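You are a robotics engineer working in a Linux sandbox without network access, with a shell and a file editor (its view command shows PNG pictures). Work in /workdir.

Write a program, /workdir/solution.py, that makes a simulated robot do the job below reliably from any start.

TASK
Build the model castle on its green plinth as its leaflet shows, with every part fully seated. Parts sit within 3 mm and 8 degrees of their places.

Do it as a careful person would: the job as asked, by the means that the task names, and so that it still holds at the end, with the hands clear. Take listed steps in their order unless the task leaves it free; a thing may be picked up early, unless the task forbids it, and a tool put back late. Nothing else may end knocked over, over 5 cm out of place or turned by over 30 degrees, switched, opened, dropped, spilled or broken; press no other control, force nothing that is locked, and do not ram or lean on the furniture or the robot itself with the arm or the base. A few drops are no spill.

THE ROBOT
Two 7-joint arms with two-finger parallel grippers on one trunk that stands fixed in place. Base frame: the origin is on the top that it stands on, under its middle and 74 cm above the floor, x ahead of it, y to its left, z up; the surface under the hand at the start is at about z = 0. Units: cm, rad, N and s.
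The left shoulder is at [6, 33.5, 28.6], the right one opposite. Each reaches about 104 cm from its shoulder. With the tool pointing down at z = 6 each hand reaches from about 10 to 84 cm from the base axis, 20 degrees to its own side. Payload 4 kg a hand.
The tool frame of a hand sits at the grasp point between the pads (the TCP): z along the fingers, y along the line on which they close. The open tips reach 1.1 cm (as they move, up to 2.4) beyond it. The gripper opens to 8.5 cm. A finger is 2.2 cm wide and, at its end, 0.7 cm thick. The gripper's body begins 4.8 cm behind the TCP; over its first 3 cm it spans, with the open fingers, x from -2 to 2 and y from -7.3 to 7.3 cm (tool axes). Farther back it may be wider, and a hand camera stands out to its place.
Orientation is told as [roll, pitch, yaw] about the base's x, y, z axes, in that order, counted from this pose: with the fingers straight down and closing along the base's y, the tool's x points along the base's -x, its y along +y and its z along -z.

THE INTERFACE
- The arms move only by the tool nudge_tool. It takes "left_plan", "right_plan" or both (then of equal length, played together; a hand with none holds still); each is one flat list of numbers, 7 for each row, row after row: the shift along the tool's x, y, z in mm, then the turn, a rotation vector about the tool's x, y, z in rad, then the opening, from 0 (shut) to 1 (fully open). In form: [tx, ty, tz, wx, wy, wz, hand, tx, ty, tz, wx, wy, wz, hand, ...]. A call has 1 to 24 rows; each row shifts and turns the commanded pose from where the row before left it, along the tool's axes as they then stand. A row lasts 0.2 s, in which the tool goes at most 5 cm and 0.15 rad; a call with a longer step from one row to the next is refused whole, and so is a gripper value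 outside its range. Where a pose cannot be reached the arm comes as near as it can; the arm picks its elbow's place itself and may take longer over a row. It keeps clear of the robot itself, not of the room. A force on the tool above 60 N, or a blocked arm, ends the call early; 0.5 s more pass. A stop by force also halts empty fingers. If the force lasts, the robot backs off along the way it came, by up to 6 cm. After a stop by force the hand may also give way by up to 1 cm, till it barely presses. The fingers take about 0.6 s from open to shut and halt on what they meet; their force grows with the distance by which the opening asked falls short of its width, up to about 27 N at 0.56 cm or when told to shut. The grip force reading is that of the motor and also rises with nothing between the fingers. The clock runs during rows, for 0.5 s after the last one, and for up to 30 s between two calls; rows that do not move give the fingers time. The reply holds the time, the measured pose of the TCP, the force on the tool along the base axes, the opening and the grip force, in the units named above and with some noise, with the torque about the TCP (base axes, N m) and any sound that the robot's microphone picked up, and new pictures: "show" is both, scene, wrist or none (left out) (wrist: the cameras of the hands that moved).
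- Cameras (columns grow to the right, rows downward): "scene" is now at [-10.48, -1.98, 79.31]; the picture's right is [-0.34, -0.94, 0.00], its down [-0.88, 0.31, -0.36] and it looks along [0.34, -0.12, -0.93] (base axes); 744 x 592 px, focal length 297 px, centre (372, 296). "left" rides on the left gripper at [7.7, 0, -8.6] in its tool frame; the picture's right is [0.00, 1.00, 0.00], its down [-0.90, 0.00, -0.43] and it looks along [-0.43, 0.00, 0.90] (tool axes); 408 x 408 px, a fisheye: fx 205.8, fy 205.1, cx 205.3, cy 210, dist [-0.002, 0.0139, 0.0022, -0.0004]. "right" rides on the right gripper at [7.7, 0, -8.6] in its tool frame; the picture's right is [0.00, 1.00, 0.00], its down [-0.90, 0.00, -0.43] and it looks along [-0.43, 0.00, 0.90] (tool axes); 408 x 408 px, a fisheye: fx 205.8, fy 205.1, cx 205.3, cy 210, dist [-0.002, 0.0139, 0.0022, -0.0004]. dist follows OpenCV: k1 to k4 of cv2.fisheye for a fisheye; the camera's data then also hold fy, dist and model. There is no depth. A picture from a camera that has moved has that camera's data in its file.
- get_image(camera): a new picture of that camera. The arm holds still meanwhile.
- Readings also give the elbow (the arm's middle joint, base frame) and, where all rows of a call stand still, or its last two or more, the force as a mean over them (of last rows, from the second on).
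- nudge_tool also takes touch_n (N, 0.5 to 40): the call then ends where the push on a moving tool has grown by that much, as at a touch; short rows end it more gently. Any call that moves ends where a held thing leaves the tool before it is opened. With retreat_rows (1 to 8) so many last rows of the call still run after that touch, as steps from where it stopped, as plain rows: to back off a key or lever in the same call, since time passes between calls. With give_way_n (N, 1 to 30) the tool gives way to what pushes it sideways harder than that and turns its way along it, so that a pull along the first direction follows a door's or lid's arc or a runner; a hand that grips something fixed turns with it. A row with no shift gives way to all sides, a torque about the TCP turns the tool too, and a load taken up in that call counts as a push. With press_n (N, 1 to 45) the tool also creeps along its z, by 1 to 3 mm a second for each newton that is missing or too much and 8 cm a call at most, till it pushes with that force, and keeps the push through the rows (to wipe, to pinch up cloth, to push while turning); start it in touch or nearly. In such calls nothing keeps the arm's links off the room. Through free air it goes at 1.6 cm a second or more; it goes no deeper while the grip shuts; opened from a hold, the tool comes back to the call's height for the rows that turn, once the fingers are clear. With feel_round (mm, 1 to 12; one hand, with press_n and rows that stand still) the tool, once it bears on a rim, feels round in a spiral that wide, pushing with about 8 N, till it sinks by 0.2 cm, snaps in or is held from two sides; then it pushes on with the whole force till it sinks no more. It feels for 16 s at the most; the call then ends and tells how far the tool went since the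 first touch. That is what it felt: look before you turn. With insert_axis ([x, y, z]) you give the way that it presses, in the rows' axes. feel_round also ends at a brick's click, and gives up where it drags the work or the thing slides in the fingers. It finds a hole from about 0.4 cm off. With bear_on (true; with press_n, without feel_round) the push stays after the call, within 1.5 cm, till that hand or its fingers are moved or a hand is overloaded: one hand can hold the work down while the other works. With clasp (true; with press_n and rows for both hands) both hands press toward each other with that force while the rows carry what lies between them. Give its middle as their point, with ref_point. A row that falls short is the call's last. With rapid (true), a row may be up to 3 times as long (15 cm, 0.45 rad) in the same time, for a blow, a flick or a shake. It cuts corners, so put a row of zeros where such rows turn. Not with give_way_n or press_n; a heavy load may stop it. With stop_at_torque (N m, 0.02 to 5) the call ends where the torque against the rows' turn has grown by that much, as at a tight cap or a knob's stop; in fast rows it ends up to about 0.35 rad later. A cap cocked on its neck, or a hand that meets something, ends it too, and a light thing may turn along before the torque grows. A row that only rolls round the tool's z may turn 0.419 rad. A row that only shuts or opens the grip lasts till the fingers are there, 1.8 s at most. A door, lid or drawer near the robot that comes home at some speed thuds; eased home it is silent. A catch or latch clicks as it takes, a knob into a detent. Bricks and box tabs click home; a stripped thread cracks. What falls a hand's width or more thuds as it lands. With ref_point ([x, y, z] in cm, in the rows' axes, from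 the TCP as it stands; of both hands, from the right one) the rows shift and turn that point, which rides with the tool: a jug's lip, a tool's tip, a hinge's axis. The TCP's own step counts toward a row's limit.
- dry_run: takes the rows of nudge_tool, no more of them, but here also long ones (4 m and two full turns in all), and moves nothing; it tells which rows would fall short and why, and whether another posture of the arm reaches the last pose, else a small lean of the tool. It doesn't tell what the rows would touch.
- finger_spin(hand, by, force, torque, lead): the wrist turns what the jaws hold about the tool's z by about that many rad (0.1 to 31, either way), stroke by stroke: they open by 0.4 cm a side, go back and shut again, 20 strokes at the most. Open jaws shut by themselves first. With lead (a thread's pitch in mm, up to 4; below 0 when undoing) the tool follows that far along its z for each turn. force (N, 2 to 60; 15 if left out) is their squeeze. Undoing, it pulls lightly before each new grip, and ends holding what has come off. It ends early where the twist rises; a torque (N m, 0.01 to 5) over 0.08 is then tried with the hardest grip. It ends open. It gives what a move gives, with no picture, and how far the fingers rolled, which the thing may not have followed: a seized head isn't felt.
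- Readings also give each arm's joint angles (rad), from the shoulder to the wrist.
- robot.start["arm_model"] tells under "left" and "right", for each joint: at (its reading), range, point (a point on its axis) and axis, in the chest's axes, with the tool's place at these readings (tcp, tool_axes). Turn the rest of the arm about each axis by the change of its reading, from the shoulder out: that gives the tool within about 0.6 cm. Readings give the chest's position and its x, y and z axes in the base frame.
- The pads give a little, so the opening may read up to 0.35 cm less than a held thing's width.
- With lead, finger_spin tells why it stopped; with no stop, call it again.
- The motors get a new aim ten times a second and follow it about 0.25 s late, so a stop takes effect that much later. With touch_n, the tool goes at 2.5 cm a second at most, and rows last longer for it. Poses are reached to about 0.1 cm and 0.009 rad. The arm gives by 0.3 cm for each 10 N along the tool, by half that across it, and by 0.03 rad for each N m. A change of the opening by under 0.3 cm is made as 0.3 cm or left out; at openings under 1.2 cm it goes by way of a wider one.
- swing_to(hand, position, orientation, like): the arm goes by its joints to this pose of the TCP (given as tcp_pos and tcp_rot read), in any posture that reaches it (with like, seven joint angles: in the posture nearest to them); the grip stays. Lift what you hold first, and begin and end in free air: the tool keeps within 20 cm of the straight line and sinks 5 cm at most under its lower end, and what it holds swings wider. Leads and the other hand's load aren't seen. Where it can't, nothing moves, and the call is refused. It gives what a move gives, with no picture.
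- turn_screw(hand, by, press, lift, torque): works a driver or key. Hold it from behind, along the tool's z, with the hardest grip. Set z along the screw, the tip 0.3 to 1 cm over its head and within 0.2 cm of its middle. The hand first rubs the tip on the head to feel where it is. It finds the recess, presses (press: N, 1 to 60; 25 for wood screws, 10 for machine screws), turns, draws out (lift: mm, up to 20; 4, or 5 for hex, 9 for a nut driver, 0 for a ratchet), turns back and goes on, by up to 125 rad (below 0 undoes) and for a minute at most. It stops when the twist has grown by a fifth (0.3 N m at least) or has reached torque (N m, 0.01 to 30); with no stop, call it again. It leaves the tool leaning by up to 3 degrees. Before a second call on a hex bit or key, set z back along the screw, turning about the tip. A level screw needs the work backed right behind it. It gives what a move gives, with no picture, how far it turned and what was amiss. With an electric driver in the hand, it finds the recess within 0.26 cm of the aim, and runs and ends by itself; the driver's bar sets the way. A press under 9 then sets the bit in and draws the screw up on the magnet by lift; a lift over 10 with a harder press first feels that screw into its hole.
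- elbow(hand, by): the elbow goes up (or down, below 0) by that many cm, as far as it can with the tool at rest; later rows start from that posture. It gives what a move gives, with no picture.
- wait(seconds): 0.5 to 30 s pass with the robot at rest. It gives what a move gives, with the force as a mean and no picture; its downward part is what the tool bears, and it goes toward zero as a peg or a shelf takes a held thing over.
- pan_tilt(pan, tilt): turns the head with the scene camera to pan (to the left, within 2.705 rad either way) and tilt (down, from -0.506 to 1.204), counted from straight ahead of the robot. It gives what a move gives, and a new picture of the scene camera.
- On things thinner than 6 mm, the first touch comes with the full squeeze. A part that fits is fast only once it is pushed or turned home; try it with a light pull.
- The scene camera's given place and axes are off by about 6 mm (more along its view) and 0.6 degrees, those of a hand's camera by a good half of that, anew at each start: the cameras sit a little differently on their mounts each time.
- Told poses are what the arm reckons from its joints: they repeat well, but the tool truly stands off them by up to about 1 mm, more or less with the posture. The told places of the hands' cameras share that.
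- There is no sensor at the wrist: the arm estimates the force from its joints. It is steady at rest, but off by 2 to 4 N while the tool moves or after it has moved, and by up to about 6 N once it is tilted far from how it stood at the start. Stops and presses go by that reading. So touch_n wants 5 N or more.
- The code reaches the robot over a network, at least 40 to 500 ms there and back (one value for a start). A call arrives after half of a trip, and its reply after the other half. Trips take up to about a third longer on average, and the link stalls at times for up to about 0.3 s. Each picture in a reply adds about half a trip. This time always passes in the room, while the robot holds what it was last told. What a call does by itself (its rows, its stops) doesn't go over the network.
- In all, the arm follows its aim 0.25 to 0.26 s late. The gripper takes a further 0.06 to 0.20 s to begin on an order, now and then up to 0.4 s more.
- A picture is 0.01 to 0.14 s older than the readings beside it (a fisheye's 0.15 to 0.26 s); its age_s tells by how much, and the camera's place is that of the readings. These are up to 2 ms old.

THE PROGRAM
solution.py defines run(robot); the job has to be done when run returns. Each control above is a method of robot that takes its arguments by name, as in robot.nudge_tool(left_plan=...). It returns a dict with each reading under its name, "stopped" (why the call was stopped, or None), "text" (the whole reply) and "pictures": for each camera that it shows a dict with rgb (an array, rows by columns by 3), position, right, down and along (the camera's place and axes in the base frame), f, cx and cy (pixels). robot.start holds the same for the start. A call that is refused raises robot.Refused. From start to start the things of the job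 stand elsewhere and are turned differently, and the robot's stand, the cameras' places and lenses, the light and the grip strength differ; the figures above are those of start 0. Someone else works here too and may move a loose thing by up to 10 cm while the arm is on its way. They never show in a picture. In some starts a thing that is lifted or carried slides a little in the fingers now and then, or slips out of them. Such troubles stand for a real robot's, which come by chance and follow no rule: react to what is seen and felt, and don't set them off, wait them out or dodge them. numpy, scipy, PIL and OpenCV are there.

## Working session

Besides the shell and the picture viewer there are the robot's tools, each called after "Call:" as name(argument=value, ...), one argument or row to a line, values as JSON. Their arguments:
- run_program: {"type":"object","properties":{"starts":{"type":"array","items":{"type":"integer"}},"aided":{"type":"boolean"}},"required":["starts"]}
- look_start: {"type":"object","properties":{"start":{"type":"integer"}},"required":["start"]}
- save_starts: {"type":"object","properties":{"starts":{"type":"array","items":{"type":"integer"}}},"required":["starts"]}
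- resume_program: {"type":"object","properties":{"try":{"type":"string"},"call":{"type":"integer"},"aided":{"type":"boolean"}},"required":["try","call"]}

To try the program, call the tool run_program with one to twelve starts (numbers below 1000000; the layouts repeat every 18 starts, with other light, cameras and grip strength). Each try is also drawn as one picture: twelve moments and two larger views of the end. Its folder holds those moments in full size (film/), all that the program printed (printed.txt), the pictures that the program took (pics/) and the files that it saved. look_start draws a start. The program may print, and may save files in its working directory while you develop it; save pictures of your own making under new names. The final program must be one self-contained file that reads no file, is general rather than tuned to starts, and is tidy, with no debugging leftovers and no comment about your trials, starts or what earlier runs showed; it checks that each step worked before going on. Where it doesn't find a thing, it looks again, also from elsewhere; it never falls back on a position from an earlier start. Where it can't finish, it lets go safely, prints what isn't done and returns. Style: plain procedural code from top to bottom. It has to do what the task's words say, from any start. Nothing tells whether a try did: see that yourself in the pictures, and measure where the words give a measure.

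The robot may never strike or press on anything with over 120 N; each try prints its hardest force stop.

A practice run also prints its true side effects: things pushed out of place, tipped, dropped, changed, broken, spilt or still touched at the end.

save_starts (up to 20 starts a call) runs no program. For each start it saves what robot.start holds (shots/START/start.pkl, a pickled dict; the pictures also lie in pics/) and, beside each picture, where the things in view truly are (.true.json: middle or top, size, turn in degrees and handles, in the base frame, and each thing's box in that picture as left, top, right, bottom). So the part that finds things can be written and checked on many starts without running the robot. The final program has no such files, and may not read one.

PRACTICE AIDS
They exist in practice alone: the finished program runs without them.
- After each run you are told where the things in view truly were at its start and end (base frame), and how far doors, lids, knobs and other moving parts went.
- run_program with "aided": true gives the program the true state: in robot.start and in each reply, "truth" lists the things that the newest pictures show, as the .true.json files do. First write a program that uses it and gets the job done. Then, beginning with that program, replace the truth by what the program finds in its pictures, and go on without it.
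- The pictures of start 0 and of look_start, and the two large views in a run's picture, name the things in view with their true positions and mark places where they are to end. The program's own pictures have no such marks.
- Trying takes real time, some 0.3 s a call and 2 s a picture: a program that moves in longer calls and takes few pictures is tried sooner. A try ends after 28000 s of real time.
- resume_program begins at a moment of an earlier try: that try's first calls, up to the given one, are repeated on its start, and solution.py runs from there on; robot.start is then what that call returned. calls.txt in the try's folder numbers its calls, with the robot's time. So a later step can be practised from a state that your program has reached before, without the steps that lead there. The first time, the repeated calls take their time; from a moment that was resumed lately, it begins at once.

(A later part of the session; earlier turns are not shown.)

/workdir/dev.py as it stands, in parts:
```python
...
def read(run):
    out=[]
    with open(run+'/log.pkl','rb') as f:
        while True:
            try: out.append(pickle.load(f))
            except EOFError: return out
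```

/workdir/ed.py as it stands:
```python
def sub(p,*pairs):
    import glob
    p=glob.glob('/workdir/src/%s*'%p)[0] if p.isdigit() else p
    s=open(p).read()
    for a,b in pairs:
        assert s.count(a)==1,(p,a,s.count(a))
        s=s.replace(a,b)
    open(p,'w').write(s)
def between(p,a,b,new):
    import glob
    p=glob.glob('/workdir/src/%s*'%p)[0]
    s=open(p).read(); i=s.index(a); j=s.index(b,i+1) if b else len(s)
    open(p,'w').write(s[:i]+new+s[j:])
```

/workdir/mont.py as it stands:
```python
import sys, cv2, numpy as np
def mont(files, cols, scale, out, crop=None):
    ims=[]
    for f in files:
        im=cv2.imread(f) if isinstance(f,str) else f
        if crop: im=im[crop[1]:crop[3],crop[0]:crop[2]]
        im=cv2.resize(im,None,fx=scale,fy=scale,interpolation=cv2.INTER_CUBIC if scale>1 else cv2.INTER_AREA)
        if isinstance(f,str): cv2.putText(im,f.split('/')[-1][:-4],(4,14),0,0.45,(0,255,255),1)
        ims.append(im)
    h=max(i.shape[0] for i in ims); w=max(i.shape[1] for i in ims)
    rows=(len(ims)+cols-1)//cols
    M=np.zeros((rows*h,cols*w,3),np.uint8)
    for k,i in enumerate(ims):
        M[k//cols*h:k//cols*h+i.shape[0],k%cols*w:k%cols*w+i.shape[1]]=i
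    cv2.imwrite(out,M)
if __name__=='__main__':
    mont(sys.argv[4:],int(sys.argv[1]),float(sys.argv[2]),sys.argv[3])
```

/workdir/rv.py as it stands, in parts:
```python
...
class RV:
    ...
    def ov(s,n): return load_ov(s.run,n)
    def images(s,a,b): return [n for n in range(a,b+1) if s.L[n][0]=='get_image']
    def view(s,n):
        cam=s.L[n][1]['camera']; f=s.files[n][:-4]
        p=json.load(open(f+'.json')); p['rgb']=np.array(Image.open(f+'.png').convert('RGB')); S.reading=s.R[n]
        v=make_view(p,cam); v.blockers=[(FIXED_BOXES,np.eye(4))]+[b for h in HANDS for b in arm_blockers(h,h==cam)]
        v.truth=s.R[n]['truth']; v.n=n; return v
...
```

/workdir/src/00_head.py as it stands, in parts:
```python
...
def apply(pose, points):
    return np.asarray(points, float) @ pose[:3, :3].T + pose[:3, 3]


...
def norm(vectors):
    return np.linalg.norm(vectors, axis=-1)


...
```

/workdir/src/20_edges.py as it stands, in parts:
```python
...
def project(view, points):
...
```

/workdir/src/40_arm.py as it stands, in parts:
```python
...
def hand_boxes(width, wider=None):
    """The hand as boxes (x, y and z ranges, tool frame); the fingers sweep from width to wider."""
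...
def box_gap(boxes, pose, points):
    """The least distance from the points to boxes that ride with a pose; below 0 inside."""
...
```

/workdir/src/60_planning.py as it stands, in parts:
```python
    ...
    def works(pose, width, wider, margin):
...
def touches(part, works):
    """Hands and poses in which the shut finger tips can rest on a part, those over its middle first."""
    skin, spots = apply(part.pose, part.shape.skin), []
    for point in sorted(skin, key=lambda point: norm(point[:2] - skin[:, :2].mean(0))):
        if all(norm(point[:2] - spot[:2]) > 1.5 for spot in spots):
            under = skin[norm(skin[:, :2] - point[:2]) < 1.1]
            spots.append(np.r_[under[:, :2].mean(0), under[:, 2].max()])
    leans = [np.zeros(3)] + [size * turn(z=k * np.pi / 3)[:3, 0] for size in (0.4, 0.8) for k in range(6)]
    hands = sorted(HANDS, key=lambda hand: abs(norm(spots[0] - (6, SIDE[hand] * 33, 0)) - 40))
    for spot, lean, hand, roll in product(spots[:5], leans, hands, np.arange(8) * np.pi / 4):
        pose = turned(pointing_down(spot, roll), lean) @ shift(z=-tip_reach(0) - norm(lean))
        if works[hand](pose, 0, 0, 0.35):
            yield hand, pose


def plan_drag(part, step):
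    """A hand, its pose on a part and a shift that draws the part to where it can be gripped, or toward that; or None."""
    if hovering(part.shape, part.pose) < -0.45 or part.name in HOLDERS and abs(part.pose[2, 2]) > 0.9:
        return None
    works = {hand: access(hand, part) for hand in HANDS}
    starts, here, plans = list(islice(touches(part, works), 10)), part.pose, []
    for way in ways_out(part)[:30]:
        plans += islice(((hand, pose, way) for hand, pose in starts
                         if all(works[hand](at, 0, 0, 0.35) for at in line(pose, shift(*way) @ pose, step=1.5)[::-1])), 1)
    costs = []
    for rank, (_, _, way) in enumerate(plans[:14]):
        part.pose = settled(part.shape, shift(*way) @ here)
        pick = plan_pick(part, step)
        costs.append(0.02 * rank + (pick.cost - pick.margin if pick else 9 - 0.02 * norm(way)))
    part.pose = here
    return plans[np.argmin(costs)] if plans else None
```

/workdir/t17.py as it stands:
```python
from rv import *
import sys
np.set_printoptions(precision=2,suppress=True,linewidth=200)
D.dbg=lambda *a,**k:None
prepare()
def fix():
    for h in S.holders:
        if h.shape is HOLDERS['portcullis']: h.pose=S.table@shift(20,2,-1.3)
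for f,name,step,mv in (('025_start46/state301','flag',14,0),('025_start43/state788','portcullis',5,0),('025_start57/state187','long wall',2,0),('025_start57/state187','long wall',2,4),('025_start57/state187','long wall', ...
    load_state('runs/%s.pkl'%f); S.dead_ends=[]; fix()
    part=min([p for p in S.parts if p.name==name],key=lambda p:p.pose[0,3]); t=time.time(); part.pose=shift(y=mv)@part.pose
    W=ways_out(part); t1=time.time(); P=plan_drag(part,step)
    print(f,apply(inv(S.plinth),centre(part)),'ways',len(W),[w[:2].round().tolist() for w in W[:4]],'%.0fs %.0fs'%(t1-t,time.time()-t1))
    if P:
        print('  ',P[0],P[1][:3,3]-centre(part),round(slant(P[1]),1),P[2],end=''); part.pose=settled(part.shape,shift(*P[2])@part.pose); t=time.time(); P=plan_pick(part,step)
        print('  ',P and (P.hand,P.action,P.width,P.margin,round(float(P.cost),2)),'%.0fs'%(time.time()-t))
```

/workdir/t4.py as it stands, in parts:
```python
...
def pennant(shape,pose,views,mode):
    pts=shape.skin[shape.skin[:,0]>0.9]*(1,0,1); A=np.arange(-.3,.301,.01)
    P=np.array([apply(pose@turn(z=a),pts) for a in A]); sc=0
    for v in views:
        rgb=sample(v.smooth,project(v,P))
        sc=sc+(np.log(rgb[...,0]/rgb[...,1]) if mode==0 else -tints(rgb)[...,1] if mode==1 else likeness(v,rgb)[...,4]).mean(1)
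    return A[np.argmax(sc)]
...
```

```bash
cd /workdir; for s in 46 41 45; do echo == $s; grep "TROUBLE\|INJECT\|TRIAL\|search\|UNSEAT\|DRAG\|dragged\|CRASH\|closer" runs/028_start$s/dbg.txt | cut -c1-165 | head -44; done
```

```text
== 46
  81  390 | INJECT drop [9.98 -11.97 18.08]
  83  393 | TROUBLE the flag has slipped out of the right hand
 103  434 | search 1 ((flag 0.97 [40.72 -22.83 1.00] T[-0.08 -0.03 -0.10] yaw+1 tilt 92/90))
 113  485 | DRAG right [39.84 -24.02 3.61] 0.00 [0.50 -3.97 0.00]
 118  523 | dragged [0.42 -3.65 -0.48] (0.40 7.60 6.50) None
 145  577 | search 1 ((flag 0.96 [40.96 -22.82 1.03] T[-0.04 0.08 -0.07] yaw+1 tilt 91/90))
 153  615 | DRAG right [39.93 -23.90 3.61] 0.00 [-0.09 -4.00 0.00]
 157  653 | dragged [0.14 -3.62 0.00] (1.20 7.40 6.80) None
 180  699 | search 1 ((flag 1.02 [40.36 -29.94 0.99] T[-0.04 0.06 -0.11] yaw+0 tilt 90/90))
 186  712 | INJECT drag (40.40 -30.00 1.10)
 186  728 | DRAG right [39.13 -30.79 3.61] 0.00 [-0.59 1.91 0.00]
 190  758 | dragged [-0.58 1.83 -0.01] (1.30 -5.20 5.90) None
 223  829 | closer flag 0.44 [40.00 -29.62 0.00] ((0.45 [40.02 -29.62 0.72] T[0.42 -0.42 -1.38] yaw-1 tilt 91/90))
 223  829 | search 1 ((flag 0.45 [40.02 -29.62 0.72] T[0.42 -0.42 -1.38] yaw-1 tilt 91/90))
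 237  859 | search 2 ((flag 0.78 [39.68 -29.24 2.07] T[0.08 -0.04 -0.03] yaw+2 tilt 89/90))
 257  909 | TROUBLE the right hand did not get hold of the flag
 280  947 | search 1 ((flag 0.97 [40.49 -29.95 1.02] T[-0.01 0.05 -0.08] yaw-0 tilt 89/90))
 335 1063 | TRIAL {'step': 14, 'drop': 0.1, 'via': [12, 10], 'drag': 1} 332 T[-0.11 0.04 -0.11] yaw-5 tilt 0/2
 354 1102 | INJECT drop [-7.80 11.16 17.99]
 356 1104 | TROUBLE the flag has slipped out of the right hand
 379 1153 | search 1 ((flag 0.84 [21.61 -1.55 2.14] T[-0.19 0.05 0.14] yaw-1 tilt 83/81))
 387 1201 | DRAG left [22.48 -0.30 5.39] 0.00 [-7.10 -7.04 0.00]
 393 1243 | dragged [-6.84 -6.86 -2.36] (2.20 3.90 8.00) None
 421 1319 | search 1 ((flag 0.91 [20.91 -3.97 0.94] T[0.01 0.03 -0.16] yaw-0 tilt 90/90))
 427 1345 | DRAG left [20.64 -4.15 3.87] 0.40 [-5.03 -3.27 0.00]
 435 1385 | dragged [-4.60 -3.04 -1.03] (4.90 3.20 8.20) None
 460 1444 | search 1 ((flag 0.90 [20.82 -4.51 1.00] T[0.02 0.09 -0.10] yaw-1 tilt 90/90))
 471 1496 | DRAG left [20.73 -4.63 3.87] 0.40 [-5.56 -2.25 0.00]
 479 1544 | dragged [-5.39 -2.24 -1.01] (4.40 1.60 6.50) None
 504 1616 | search 1 ((flag 0.98 [20.59 -4.88 1.06] T[-0.01 0.12 -0.04] yaw-1 tilt 90/90))
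 515 1669 | DRAG left [20.34 -3.79 3.56] 0.00 [-8.82 -4.71 0.00]
 523 1712 | dragged [-8.64 -4.86 -1.38] (5.00 2.40 8.10) None
 551 1785 | search 1 ((flag 0.93 [20.01 -2.42 0.93] T[0.01 -0.02 -0.17] yaw+0 tilt 90/90))
 561 1828 | DRAG left [18.95 -4.30 3.81] 0.40 [0.74 -1.86 0.00]
 569 1868 | dragged [0.64 -1.59 -0.36] (-0.30 4.70 5.10) None
 595 1924 | search 1 ((flag 0.94 [19.85 -1.83 0.95] T[-0.05 0.07 -0.15] yaw+1 tilt 90/90))
 603 1951 | TROUBLE the flag can't be reached
 613 1986 | TROUBLE the flag can't be reached
 621 2024 | DRAG right [20.45 -1.39 4.04] 0.40 [-2.48 -3.13 0.00]
 625 2059 | dragged [-2.26 -2.94 0.01] (3.60 4.00 7.80) None
 654 2133 | search 1 ((flag 0.97 [17.86 -4.48 0.99] T[-0.04 0.02 -0.11] yaw+1 tilt 89/90))
 710 2278 | UNSEATED 14
 752 2361 | TRIAL {'step': 14, 'drop': 0.5, 'via': [-14, -10]} 416 T[0.11 0.08 -0.12] yaw+1 tilt 0/4
== 41
 194  660 | INJECT drop [4.01 -10.29 15.19]
 196  663 | TROUBLE the flag has slipped out of the right hand
 219  717 | search 1 ((flag 0.81 [33.86 -23.21 1.69] T[-0.14 -0.21 -0.01] yaw+3 tilt 86/90))
 229  766 | DRAG right [34.87 -22.13 4.93] 0.40 [3.99 -0.25 0.00]
 236  806 | dragged [3.73 -0.29 -0.73] (-8.20 -3.00 9.00) None
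 264  869 | search 1 ((flag 0.84 [33.95 -23.08 1.92] T[-0.05 -0.08 0.32] yaw+1 tilt 89/90))
 274  922 | DRAG right [34.87 -22.12 5.01] 0.40 [3.99 -0.25 0.00]
 279  955 | dragged [3.81 -0.26 -0.76] (-5.70 -3.10 7.40) None
 302 1005 | search 1 ((flag 0.82 [33.92 -23.14 1.77] T[-0.08 -0.14 0.17] yaw+1 tilt 87/90))
 312 1063 | DRAG right [35.88 -22.75 4.66] 0.80 [3.96 0.57 0.00]
 318 1102 | dragged [3.74 0.54 -0.72] (-8.80 -4.80 9.60) None
 341 1159 | search 1 ((flag 0.85 [34.02 -23.08 1.81] T[0.02 -0.08 0.11] yaw+2 tilt 89/90))
 351 1210 | DRAG right [34.87 -21.02 5.10] 0.40 [3.99 -0.25 0.00]
 357 1248 | dragged [3.75 -0.27 -0.94] (-5.00 -0.40 6.10) None
 380 1296 | search 1 ((flag 0.84 [33.99 -23.10 1.83] T[-0.01 -0.10 0.13] yaw+2 tilt 89/90))
 390 1349 | DRAG right [34.88 -21.01 5.10] 0.40 [3.99 -0.27 0.00]
 395 1383 | dragged [3.70 -0.20 -0.81] (-6.70 -1.90 8.50) None
 420 1430 | search 1 ((flag 0.83 [33.90 -23.10 1.75] T[-0.10 -0.10 0.05] yaw+1 tilt 88/90))
 431 1479 | DRAG left [34.88 -21.02 4.80] 0.40 [5.98 -0.47 0.00]
 438 1520 | dragged [5.51 -0.54 -0.49] (-5.80 0.60 7.10) None
 464 1587 | search 1 ((flag 0.86 [34.00 -23.11 1.72] T[-0.10 -0.11 0.22] yaw+2 tilt 88/90))
 476 1648 | DRAG left [34.96 -21.04 4.93] 0.40 [3.94 0.68 0.00]
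 482 1694 | dragged [3.52 0.50 -0.69] (-4.90 0.60 7.10) None
 506 1755 | search 1 ((flag 0.83 [34.05 -23.14 1.79] T[-0.05 -0.14 0.29] yaw+1 tilt 88/90))
 517 1811 | DRAG right [34.97 -21.06 4.59] 0.40 [5.91 1.05 0.00]
 522 1848 | dragged [5.62 0.82 -0.45] (-4.00 -2.50 5.40) None
 545 1901 | search 1 ((flag 0.84 [33.98 -23.14 1.58] T[-0.12 -0.14 0.08] yaw+1 tilt 90/90))
 556 1961 | DRAG right [35.00 -21.08 4.58] 0.40 [3.95 0.63 0.00]
 560 2000 | dragged [3.51 0.67 -0.44] (-6.60 -0.60 8.20) None
 570 2025 | TRIAL {'step': 14, 'drop': 0.85} 567 NOT BUILT
== 45
  86  380 | INJECT slide 0 0.80 0.10
  97  431 | TROUBLE the flag has slid in the right hand
 125  491 | TRIAL {'step': 14, 'slide': [0, 0.8, 0.1]} 121 T[-0.13 0.09 -0.08] yaw-1 tilt 0/3
 140  518 | INJECT slide 0.20 1.50 -0.08
 151  562 | TROUBLE the flag has slid in the right hand
 174  623 | UNSEATED 14
 224  720 | TRIAL {'step': 14, 'slide': [0.2, 1.5, -0.08]} 98 T[-0.02 0.04 -0.12] yaw-2 tilt 0/3
 240  748 | INJECT slide 0 0.40 0.15
 246  767 | TROUBLE the flag has slid in the right hand
 273  818 | TRIAL {'step': 14, 'slide': [0, 0.4, 0.15]} 48 T[-0.02 0.00 -0.11] yaw+6 tilt 0/2
```

```bash
cd /workdir; cat > t20.py <<'EOF'
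from rv import *
import sys
out=[]
for a in sys.argv[2:]:
    run,n,x,y=a.split(','); n=int(n); R=RV(run)
    import pickle
    ovs=[int(l.split('<ov')[1][:-1]) for l in R.log if '<ov' in l and int(l[:4])<=n]; R.ov(ovs[-1])
    for k in R.images(n-10,n)[-2:]:
        v=R.view(k); c=project(v,np.array([[float(x),float(y),1.5]]))[0].astype(int); r=int(sys.argv[1])
        im=np.pad(v.rgb,((r,r),(r,r),(0,0)))[c[1]:c[1]+2*r,c[0]:c[0]+2*r]
        out.append(cv2.resize(np.clip(im*1.15,0,255).astype(np.uint8),(400,400),interpolation=cv2.INTER_CUBIC))
H=[np.vstack(out[i:i+2]) for i in range(0,len(out),2)]
Image.fromarray(np.hstack(H)).save('v/ov.png')
EOF
python3 t20.py 75 028_start41,229,34,-23 028_start46,113,40.7,-22.8 028_start46,427,21,-4 028_start46,603,20,-2
```

```text
(no output)
```

View /workdir/v/ov.png

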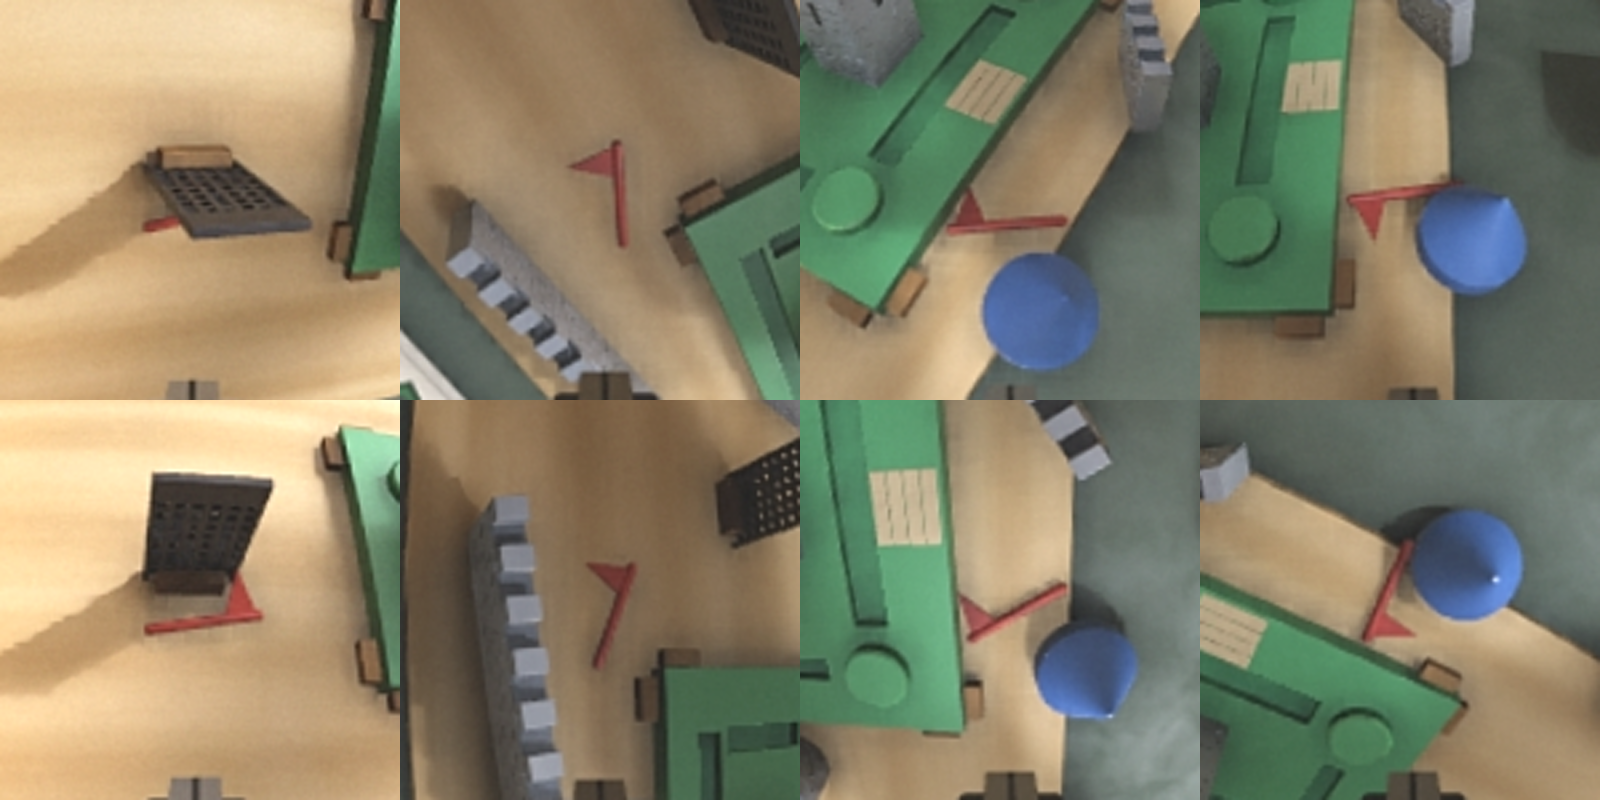

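```bash
cd /workdir && python3 - <<'EOF'
from ed import *
sub('60',('''    """Hands and poses in which the shut finger tips can rest on a part, those over its middle first."""
    skin, spots = apply(part.pose, part.shape.skin), []
    for point in sorted(skin, key=lambda point: norm(point[:2] - skin[:, :2].mean(0))):
        if all(norm(point[:2] - spot[:2]) > 1.5 for spot in spots):
            under = skin[norm(skin[:, :2] - point[:2]) < 1.1]
''','''    """Hands and poses in which the shut finger tips can rest on a part, those over its middle first.

    A flag's pole would roll away from under them, so they go on its pennant.
    """
    skin, spots = apply(part.pose, part.shape.skin), []
    flat = skin[part.shape.skin[:, 0] > 0.7] if part.name == "flag" else skin
    for point in sorted(flat, key=lambda point: norm(point[:2] - flat[:, :2].mean(0))):
        if all(norm(point[:2] - spot[:2]) > 1.5 for spot in spots):
            under = flat[norm(flat[:, :2] - point[:2]) < 1.1]
'''),
("""for spot, lean, hand, roll in product(spots[:5], leans, hands, np.arange(8) * np.pi / 4):""",
"""for spot, lean, hand, roll in product(spots[:5], leans, hands, np.arange(12) * np.pi / 6):"""),
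("""        if works[hand](pose, 0, 0, 0.35):
            yield""","""        if box_gap(hand_boxes(0), pose, skin) > -0.05 and works[hand](pose, 0, 0, 0.25):
            yield"""),
("if all(works[hand](at, 0, 0, 0.35) for at in","if all(works[hand](at, 0, 0, 0.25) for at in"))
EOF
python3 t17.py | grep "^  "; grep -h "seat 14\|before grip\|inspected flag" runs/028_start45/dbg.txt runs/028_start46/dbg.txt | grep "seat 14" | cut -c1-130
```

```text
   right [-0.04 -1.71  2.5 ] 0.0 [ 3.35 -2.19  0.  ]   ('left', 'hand over', 0.5, 0.15, 1.01) 2s
   right [-0.25  0.58  2.67] 0.0 [ 0.72 -7.97  0.  ]   ('right', 'hand over', 4.2, 0.15, 0.95) 2s
   right [-0.05 -0.1   2.99] 0.0 [ 0.15 -4.    0.  ]   ('right', 'hand over', 4.6, 0.15, 1.12) 2s
   right [-0.05 -0.1   2.99] 0.0 [ 0.31 -7.99  0.  ]   ('right', 'hand over', 4.6, 0.15, 1.12) 2s
   right [-0.05 -0.1   2.99] 0.0 [  0.46 -11.99   0.  ]   ('right', 'hand over', 4.6, 0.15, 1.01) 2s
   right [ 0.32 -0.25  4.89] 0.0 [-2.94 -2.71  0.  ]   ('right', 'place', 4.4, 0.6, 0.19) 1s
 115  479 | seat 14 1 0.36 0.37 0.04 0.06 1.00 0.03 T[-0.03 0.12 -0.04] yaw-1 tilt 0/3 <ov16>
 124  490 | seat 14 4 0.48 0.52 0.14 0.20 1.24 0.04 T[-0.13 0.09 -0.08] yaw-1 tilt 0/3 <ov17>
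 174  623 | seat 14 4 0.42 0.54 0.10 0.25 1.30 0.12 T[0.08 0.16 -0.10] yaw+6 tilt 0/4 <ov24>
 211  701 | seat 14 4 0.47 0.55 0.13 0.21 1.25 0.04 T[-0.04 -0.01 -0.10] yaw-2 tilt 0/3 <ov29>
 223  719 | seat 14 4 0.41 0.48 0.15 0.23 1.17 0.08 T[-0.02 0.04 -0.12] yaw-2 tilt 0/3 <ov30>
 264  807 | seat 14 1 0.43 0.47 0.16 0.15 1.21 0.09 T[0.04 0.06 -0.07] yaw+6 tilt 0/2 <ov38>
 272  817 | seat 14 4 0.44 0.51 0.15 0.17 1.02 0.05 T[-0.02 0.00 -0.11] yaw+6 tilt 0/2 <ov39>
 324 1046 | seat 14 1 0.27 0.30 0.27 0.28 0.96 0.08 T[-0.12 0.06 -0.11] yaw-5 tilt 0/2 <ov24>
 334 1062 | seat 14 4 0.41 0.51 0.22 0.23 1.23 0.07 T[-0.11 0.04 -0.11] yaw-5 tilt 0/2 <ov25>
 710 2278 | seat 14 4 0.38 0.51 0.34 0.34 1.27 0.14 T[-0.14 0.18 -0.11] yaw-10 tilt 0/3 <ov40>
 741 2344 | seat 14 1 0.30 0.32 0.11 0.16 1.04 0.02 T[0.12 0.11 -0.09] yaw+1 tilt 0/4 <ov45>
 751 2360 | seat 14 4 0.40 0.50 0.16 0.30 1.24 0.02 T[0.11 0.08 -0.12] yaw+1 tilt 0/4 <ov46>
```

```bash
cd /workdir && python3 - <<'EOF'
import re,glob
for d in sorted(glob.glob('runs/02[1-8]_start*')):
    try: L=open(d+'/dbg.txt').read().split('\n')
    except Exception: continue
    on=False; row=[]
    for l in L:
        if 'STEP' in l: on='STEP 14' in l
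        if not on: continue
        m=re.search(r'yaw(\S+) tilt (\d+)/(\d+)',l)
        k=l.split('| ')[-1].split()[0] if '|' in l else ''
        if m and k in('before','hold','touch','seat','offered'):
            if k=='before': row=[]
            t={'before':'b','hold':'h','touch':'t','seat':'S','offered':'o'}[k]+m[1]+('L' if k=='before' and int(m[2])>30 else '')
            if not row or row[-1]!=t: row.append(t)
            if k=='seat' and len(row)>1: print(d[5:],' '.join(row)); row=[]
EOF
```

```text
021_start43 b-1 h+2 t+3 S+3
021_start43 S+3 S+0
021_start43 S+0 S-0
021_start46 b-2 S+0
022_start36 b-0 h+0 h-0 t-0 h-0 t-0 h-0 t-0 h-0 t-1 h-1 t-0 h-0 t-0 h-0 t-0 h-0 t-0 S-0
023_start37 b-2 S+0
023_start37 S+0 S+1
023_start37 b+0L o-4 h-6 t-6 S-6
023_start37 b+0 h-0 h-1 t+0 S-1
023_start37 S-1 S+0
023_start37 S+0 S-0
023_start37 S-0 S+1
023_start47 b+1 S-0
023_start47 S+0 S-0
023_start48 b-1 S-0
023_start48 S+0 S-0
024_start49 b-3 h-0 t-0 S-0
024_start49 S+0 S-0
024_start49 S+0 S+1
024_start50 b-1 h+1 t+2 S+2
024_start50 S+2 S+0
024_start50 S+0 S-0
024_start51 b-3 h-1 t-1 h-1 t-1 S-1
024_start51 S-1 S+0
024_start51 S+0 S+1
024_start52 b-1 h-1 t-2 S-2
024_start52 b-3 h-2 t-1 S-1
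024_start52 S-1 S+0
024_start52 S+0 S-0
024_start53 b+2 h-2 t-3 h-3 t-4 h-4 t-4 S-4
024_start53 S-4 S-0
024_start53 S+0 S-0
024_start53 b-1 h+0 h+1 t+1 S+1
024_start53 S+1 S+0
024_start53 S+0 S-0
025_start46 b-1 S+0
025_start46 b-2L h+4 h+5 t+5 S+6
025_start46 b+1 h+1 t+1 S+1
025_start46 b+0 S+0
027_start45 b-1 h-0 t-0 h-0 t-0 S+1
027_start46 b-2 h+2 t+2 S+3
028_start41 b-1 S-0
028_start45 b-1 h-1 t-1 S-1
028_start45 b+2 h+5 t+6 S+6
028_start45 b-1 h-1 t-2 S-2
028_start45 b+1 h+6 t+6 h+6 t+6 S+6
028_start46 b-1 S-0
028_start46 S+0 S-0
028_start46 b+0L S+0
028_start46 b+1L o-3 h-4 h-5 t-5 S-5
028_start46 b-0 S+0
028_start46 b+1L o-33 h-10 h-9 t-9 S-10
028_start46 b-1 h+1 t+2 S+1
```

```bash
cd /workdir; cat scen.json; echo; wc -l src/*.py; ls runs | tail -12; cat devsol.py; cat build.py
```

```text
{"39": {"steps": [2], "trials": [{"step": 2}]}, "57": {"steps": [2], "trials": [{"step": 2}]}, "46": {"steps": [3, 13, 14], "trials": [{"step": 14, "drop": 0.1, "via": [12, 10], "drag": 1}, {"step": 14, "drop": 0.5, "via": [-14, -10]}]}, "43": {"steps": [4, 5, 7], "trials": [{"step": 5, "drop": 0.9, "via": [-20, -5], "drag": 1}, {"step": 7, "drag": 1}]}, "41": {"steps": [0, 1, 2, 3, 4, 13, 14], "trials": [{"step": 14, "drop": 0.85}]}, "45": {"steps": [3, 13, 14], "trials": [{"step": 14, "slide": [0, 0.8, 0.1]}, {"step": 14, "slide": [0.2, 1.5, -0.08]}, {"step": 14, "slide": [0, 0.4, 0.15]}]}}
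    90 src/00_head.py
   184 src/10_shapes.py
   205 src/20_edges.py
   354 src/30_finding.py
   404 src/40_arm.py
   110 src/50_looking.py
   294 src/60_planning.py
   567 src/70_handling.py
   155 src/90_main.py
  2363 total
026_start101
026_start103
027_start39
027_start43
027_start45
027_start46
028_start39
028_start41
028_start43
028_start45
028_start46
028_start57
import sys; sys.path.insert(0,'/workdir')
from devrun import run
import glob,sys
def source(skip=()):
    return ''.join(l for f in sorted(glob.glob('/workdir/src/*.py')) for l in open(f) if not l.strip().startswith('dbg('))
def load(g,skip=()):
    g.setdefault('dbg',lambda *a: None)
    for f in sorted(glob.glob('/workdir/src/*.py')):
        if not any(s in f for s in skip): exec(compile(open(f).read(),f,'exec'),g)
if __name__=='__main__':
    open('/workdir/solution.py','w').write(source().rstrip()+'\n')
```

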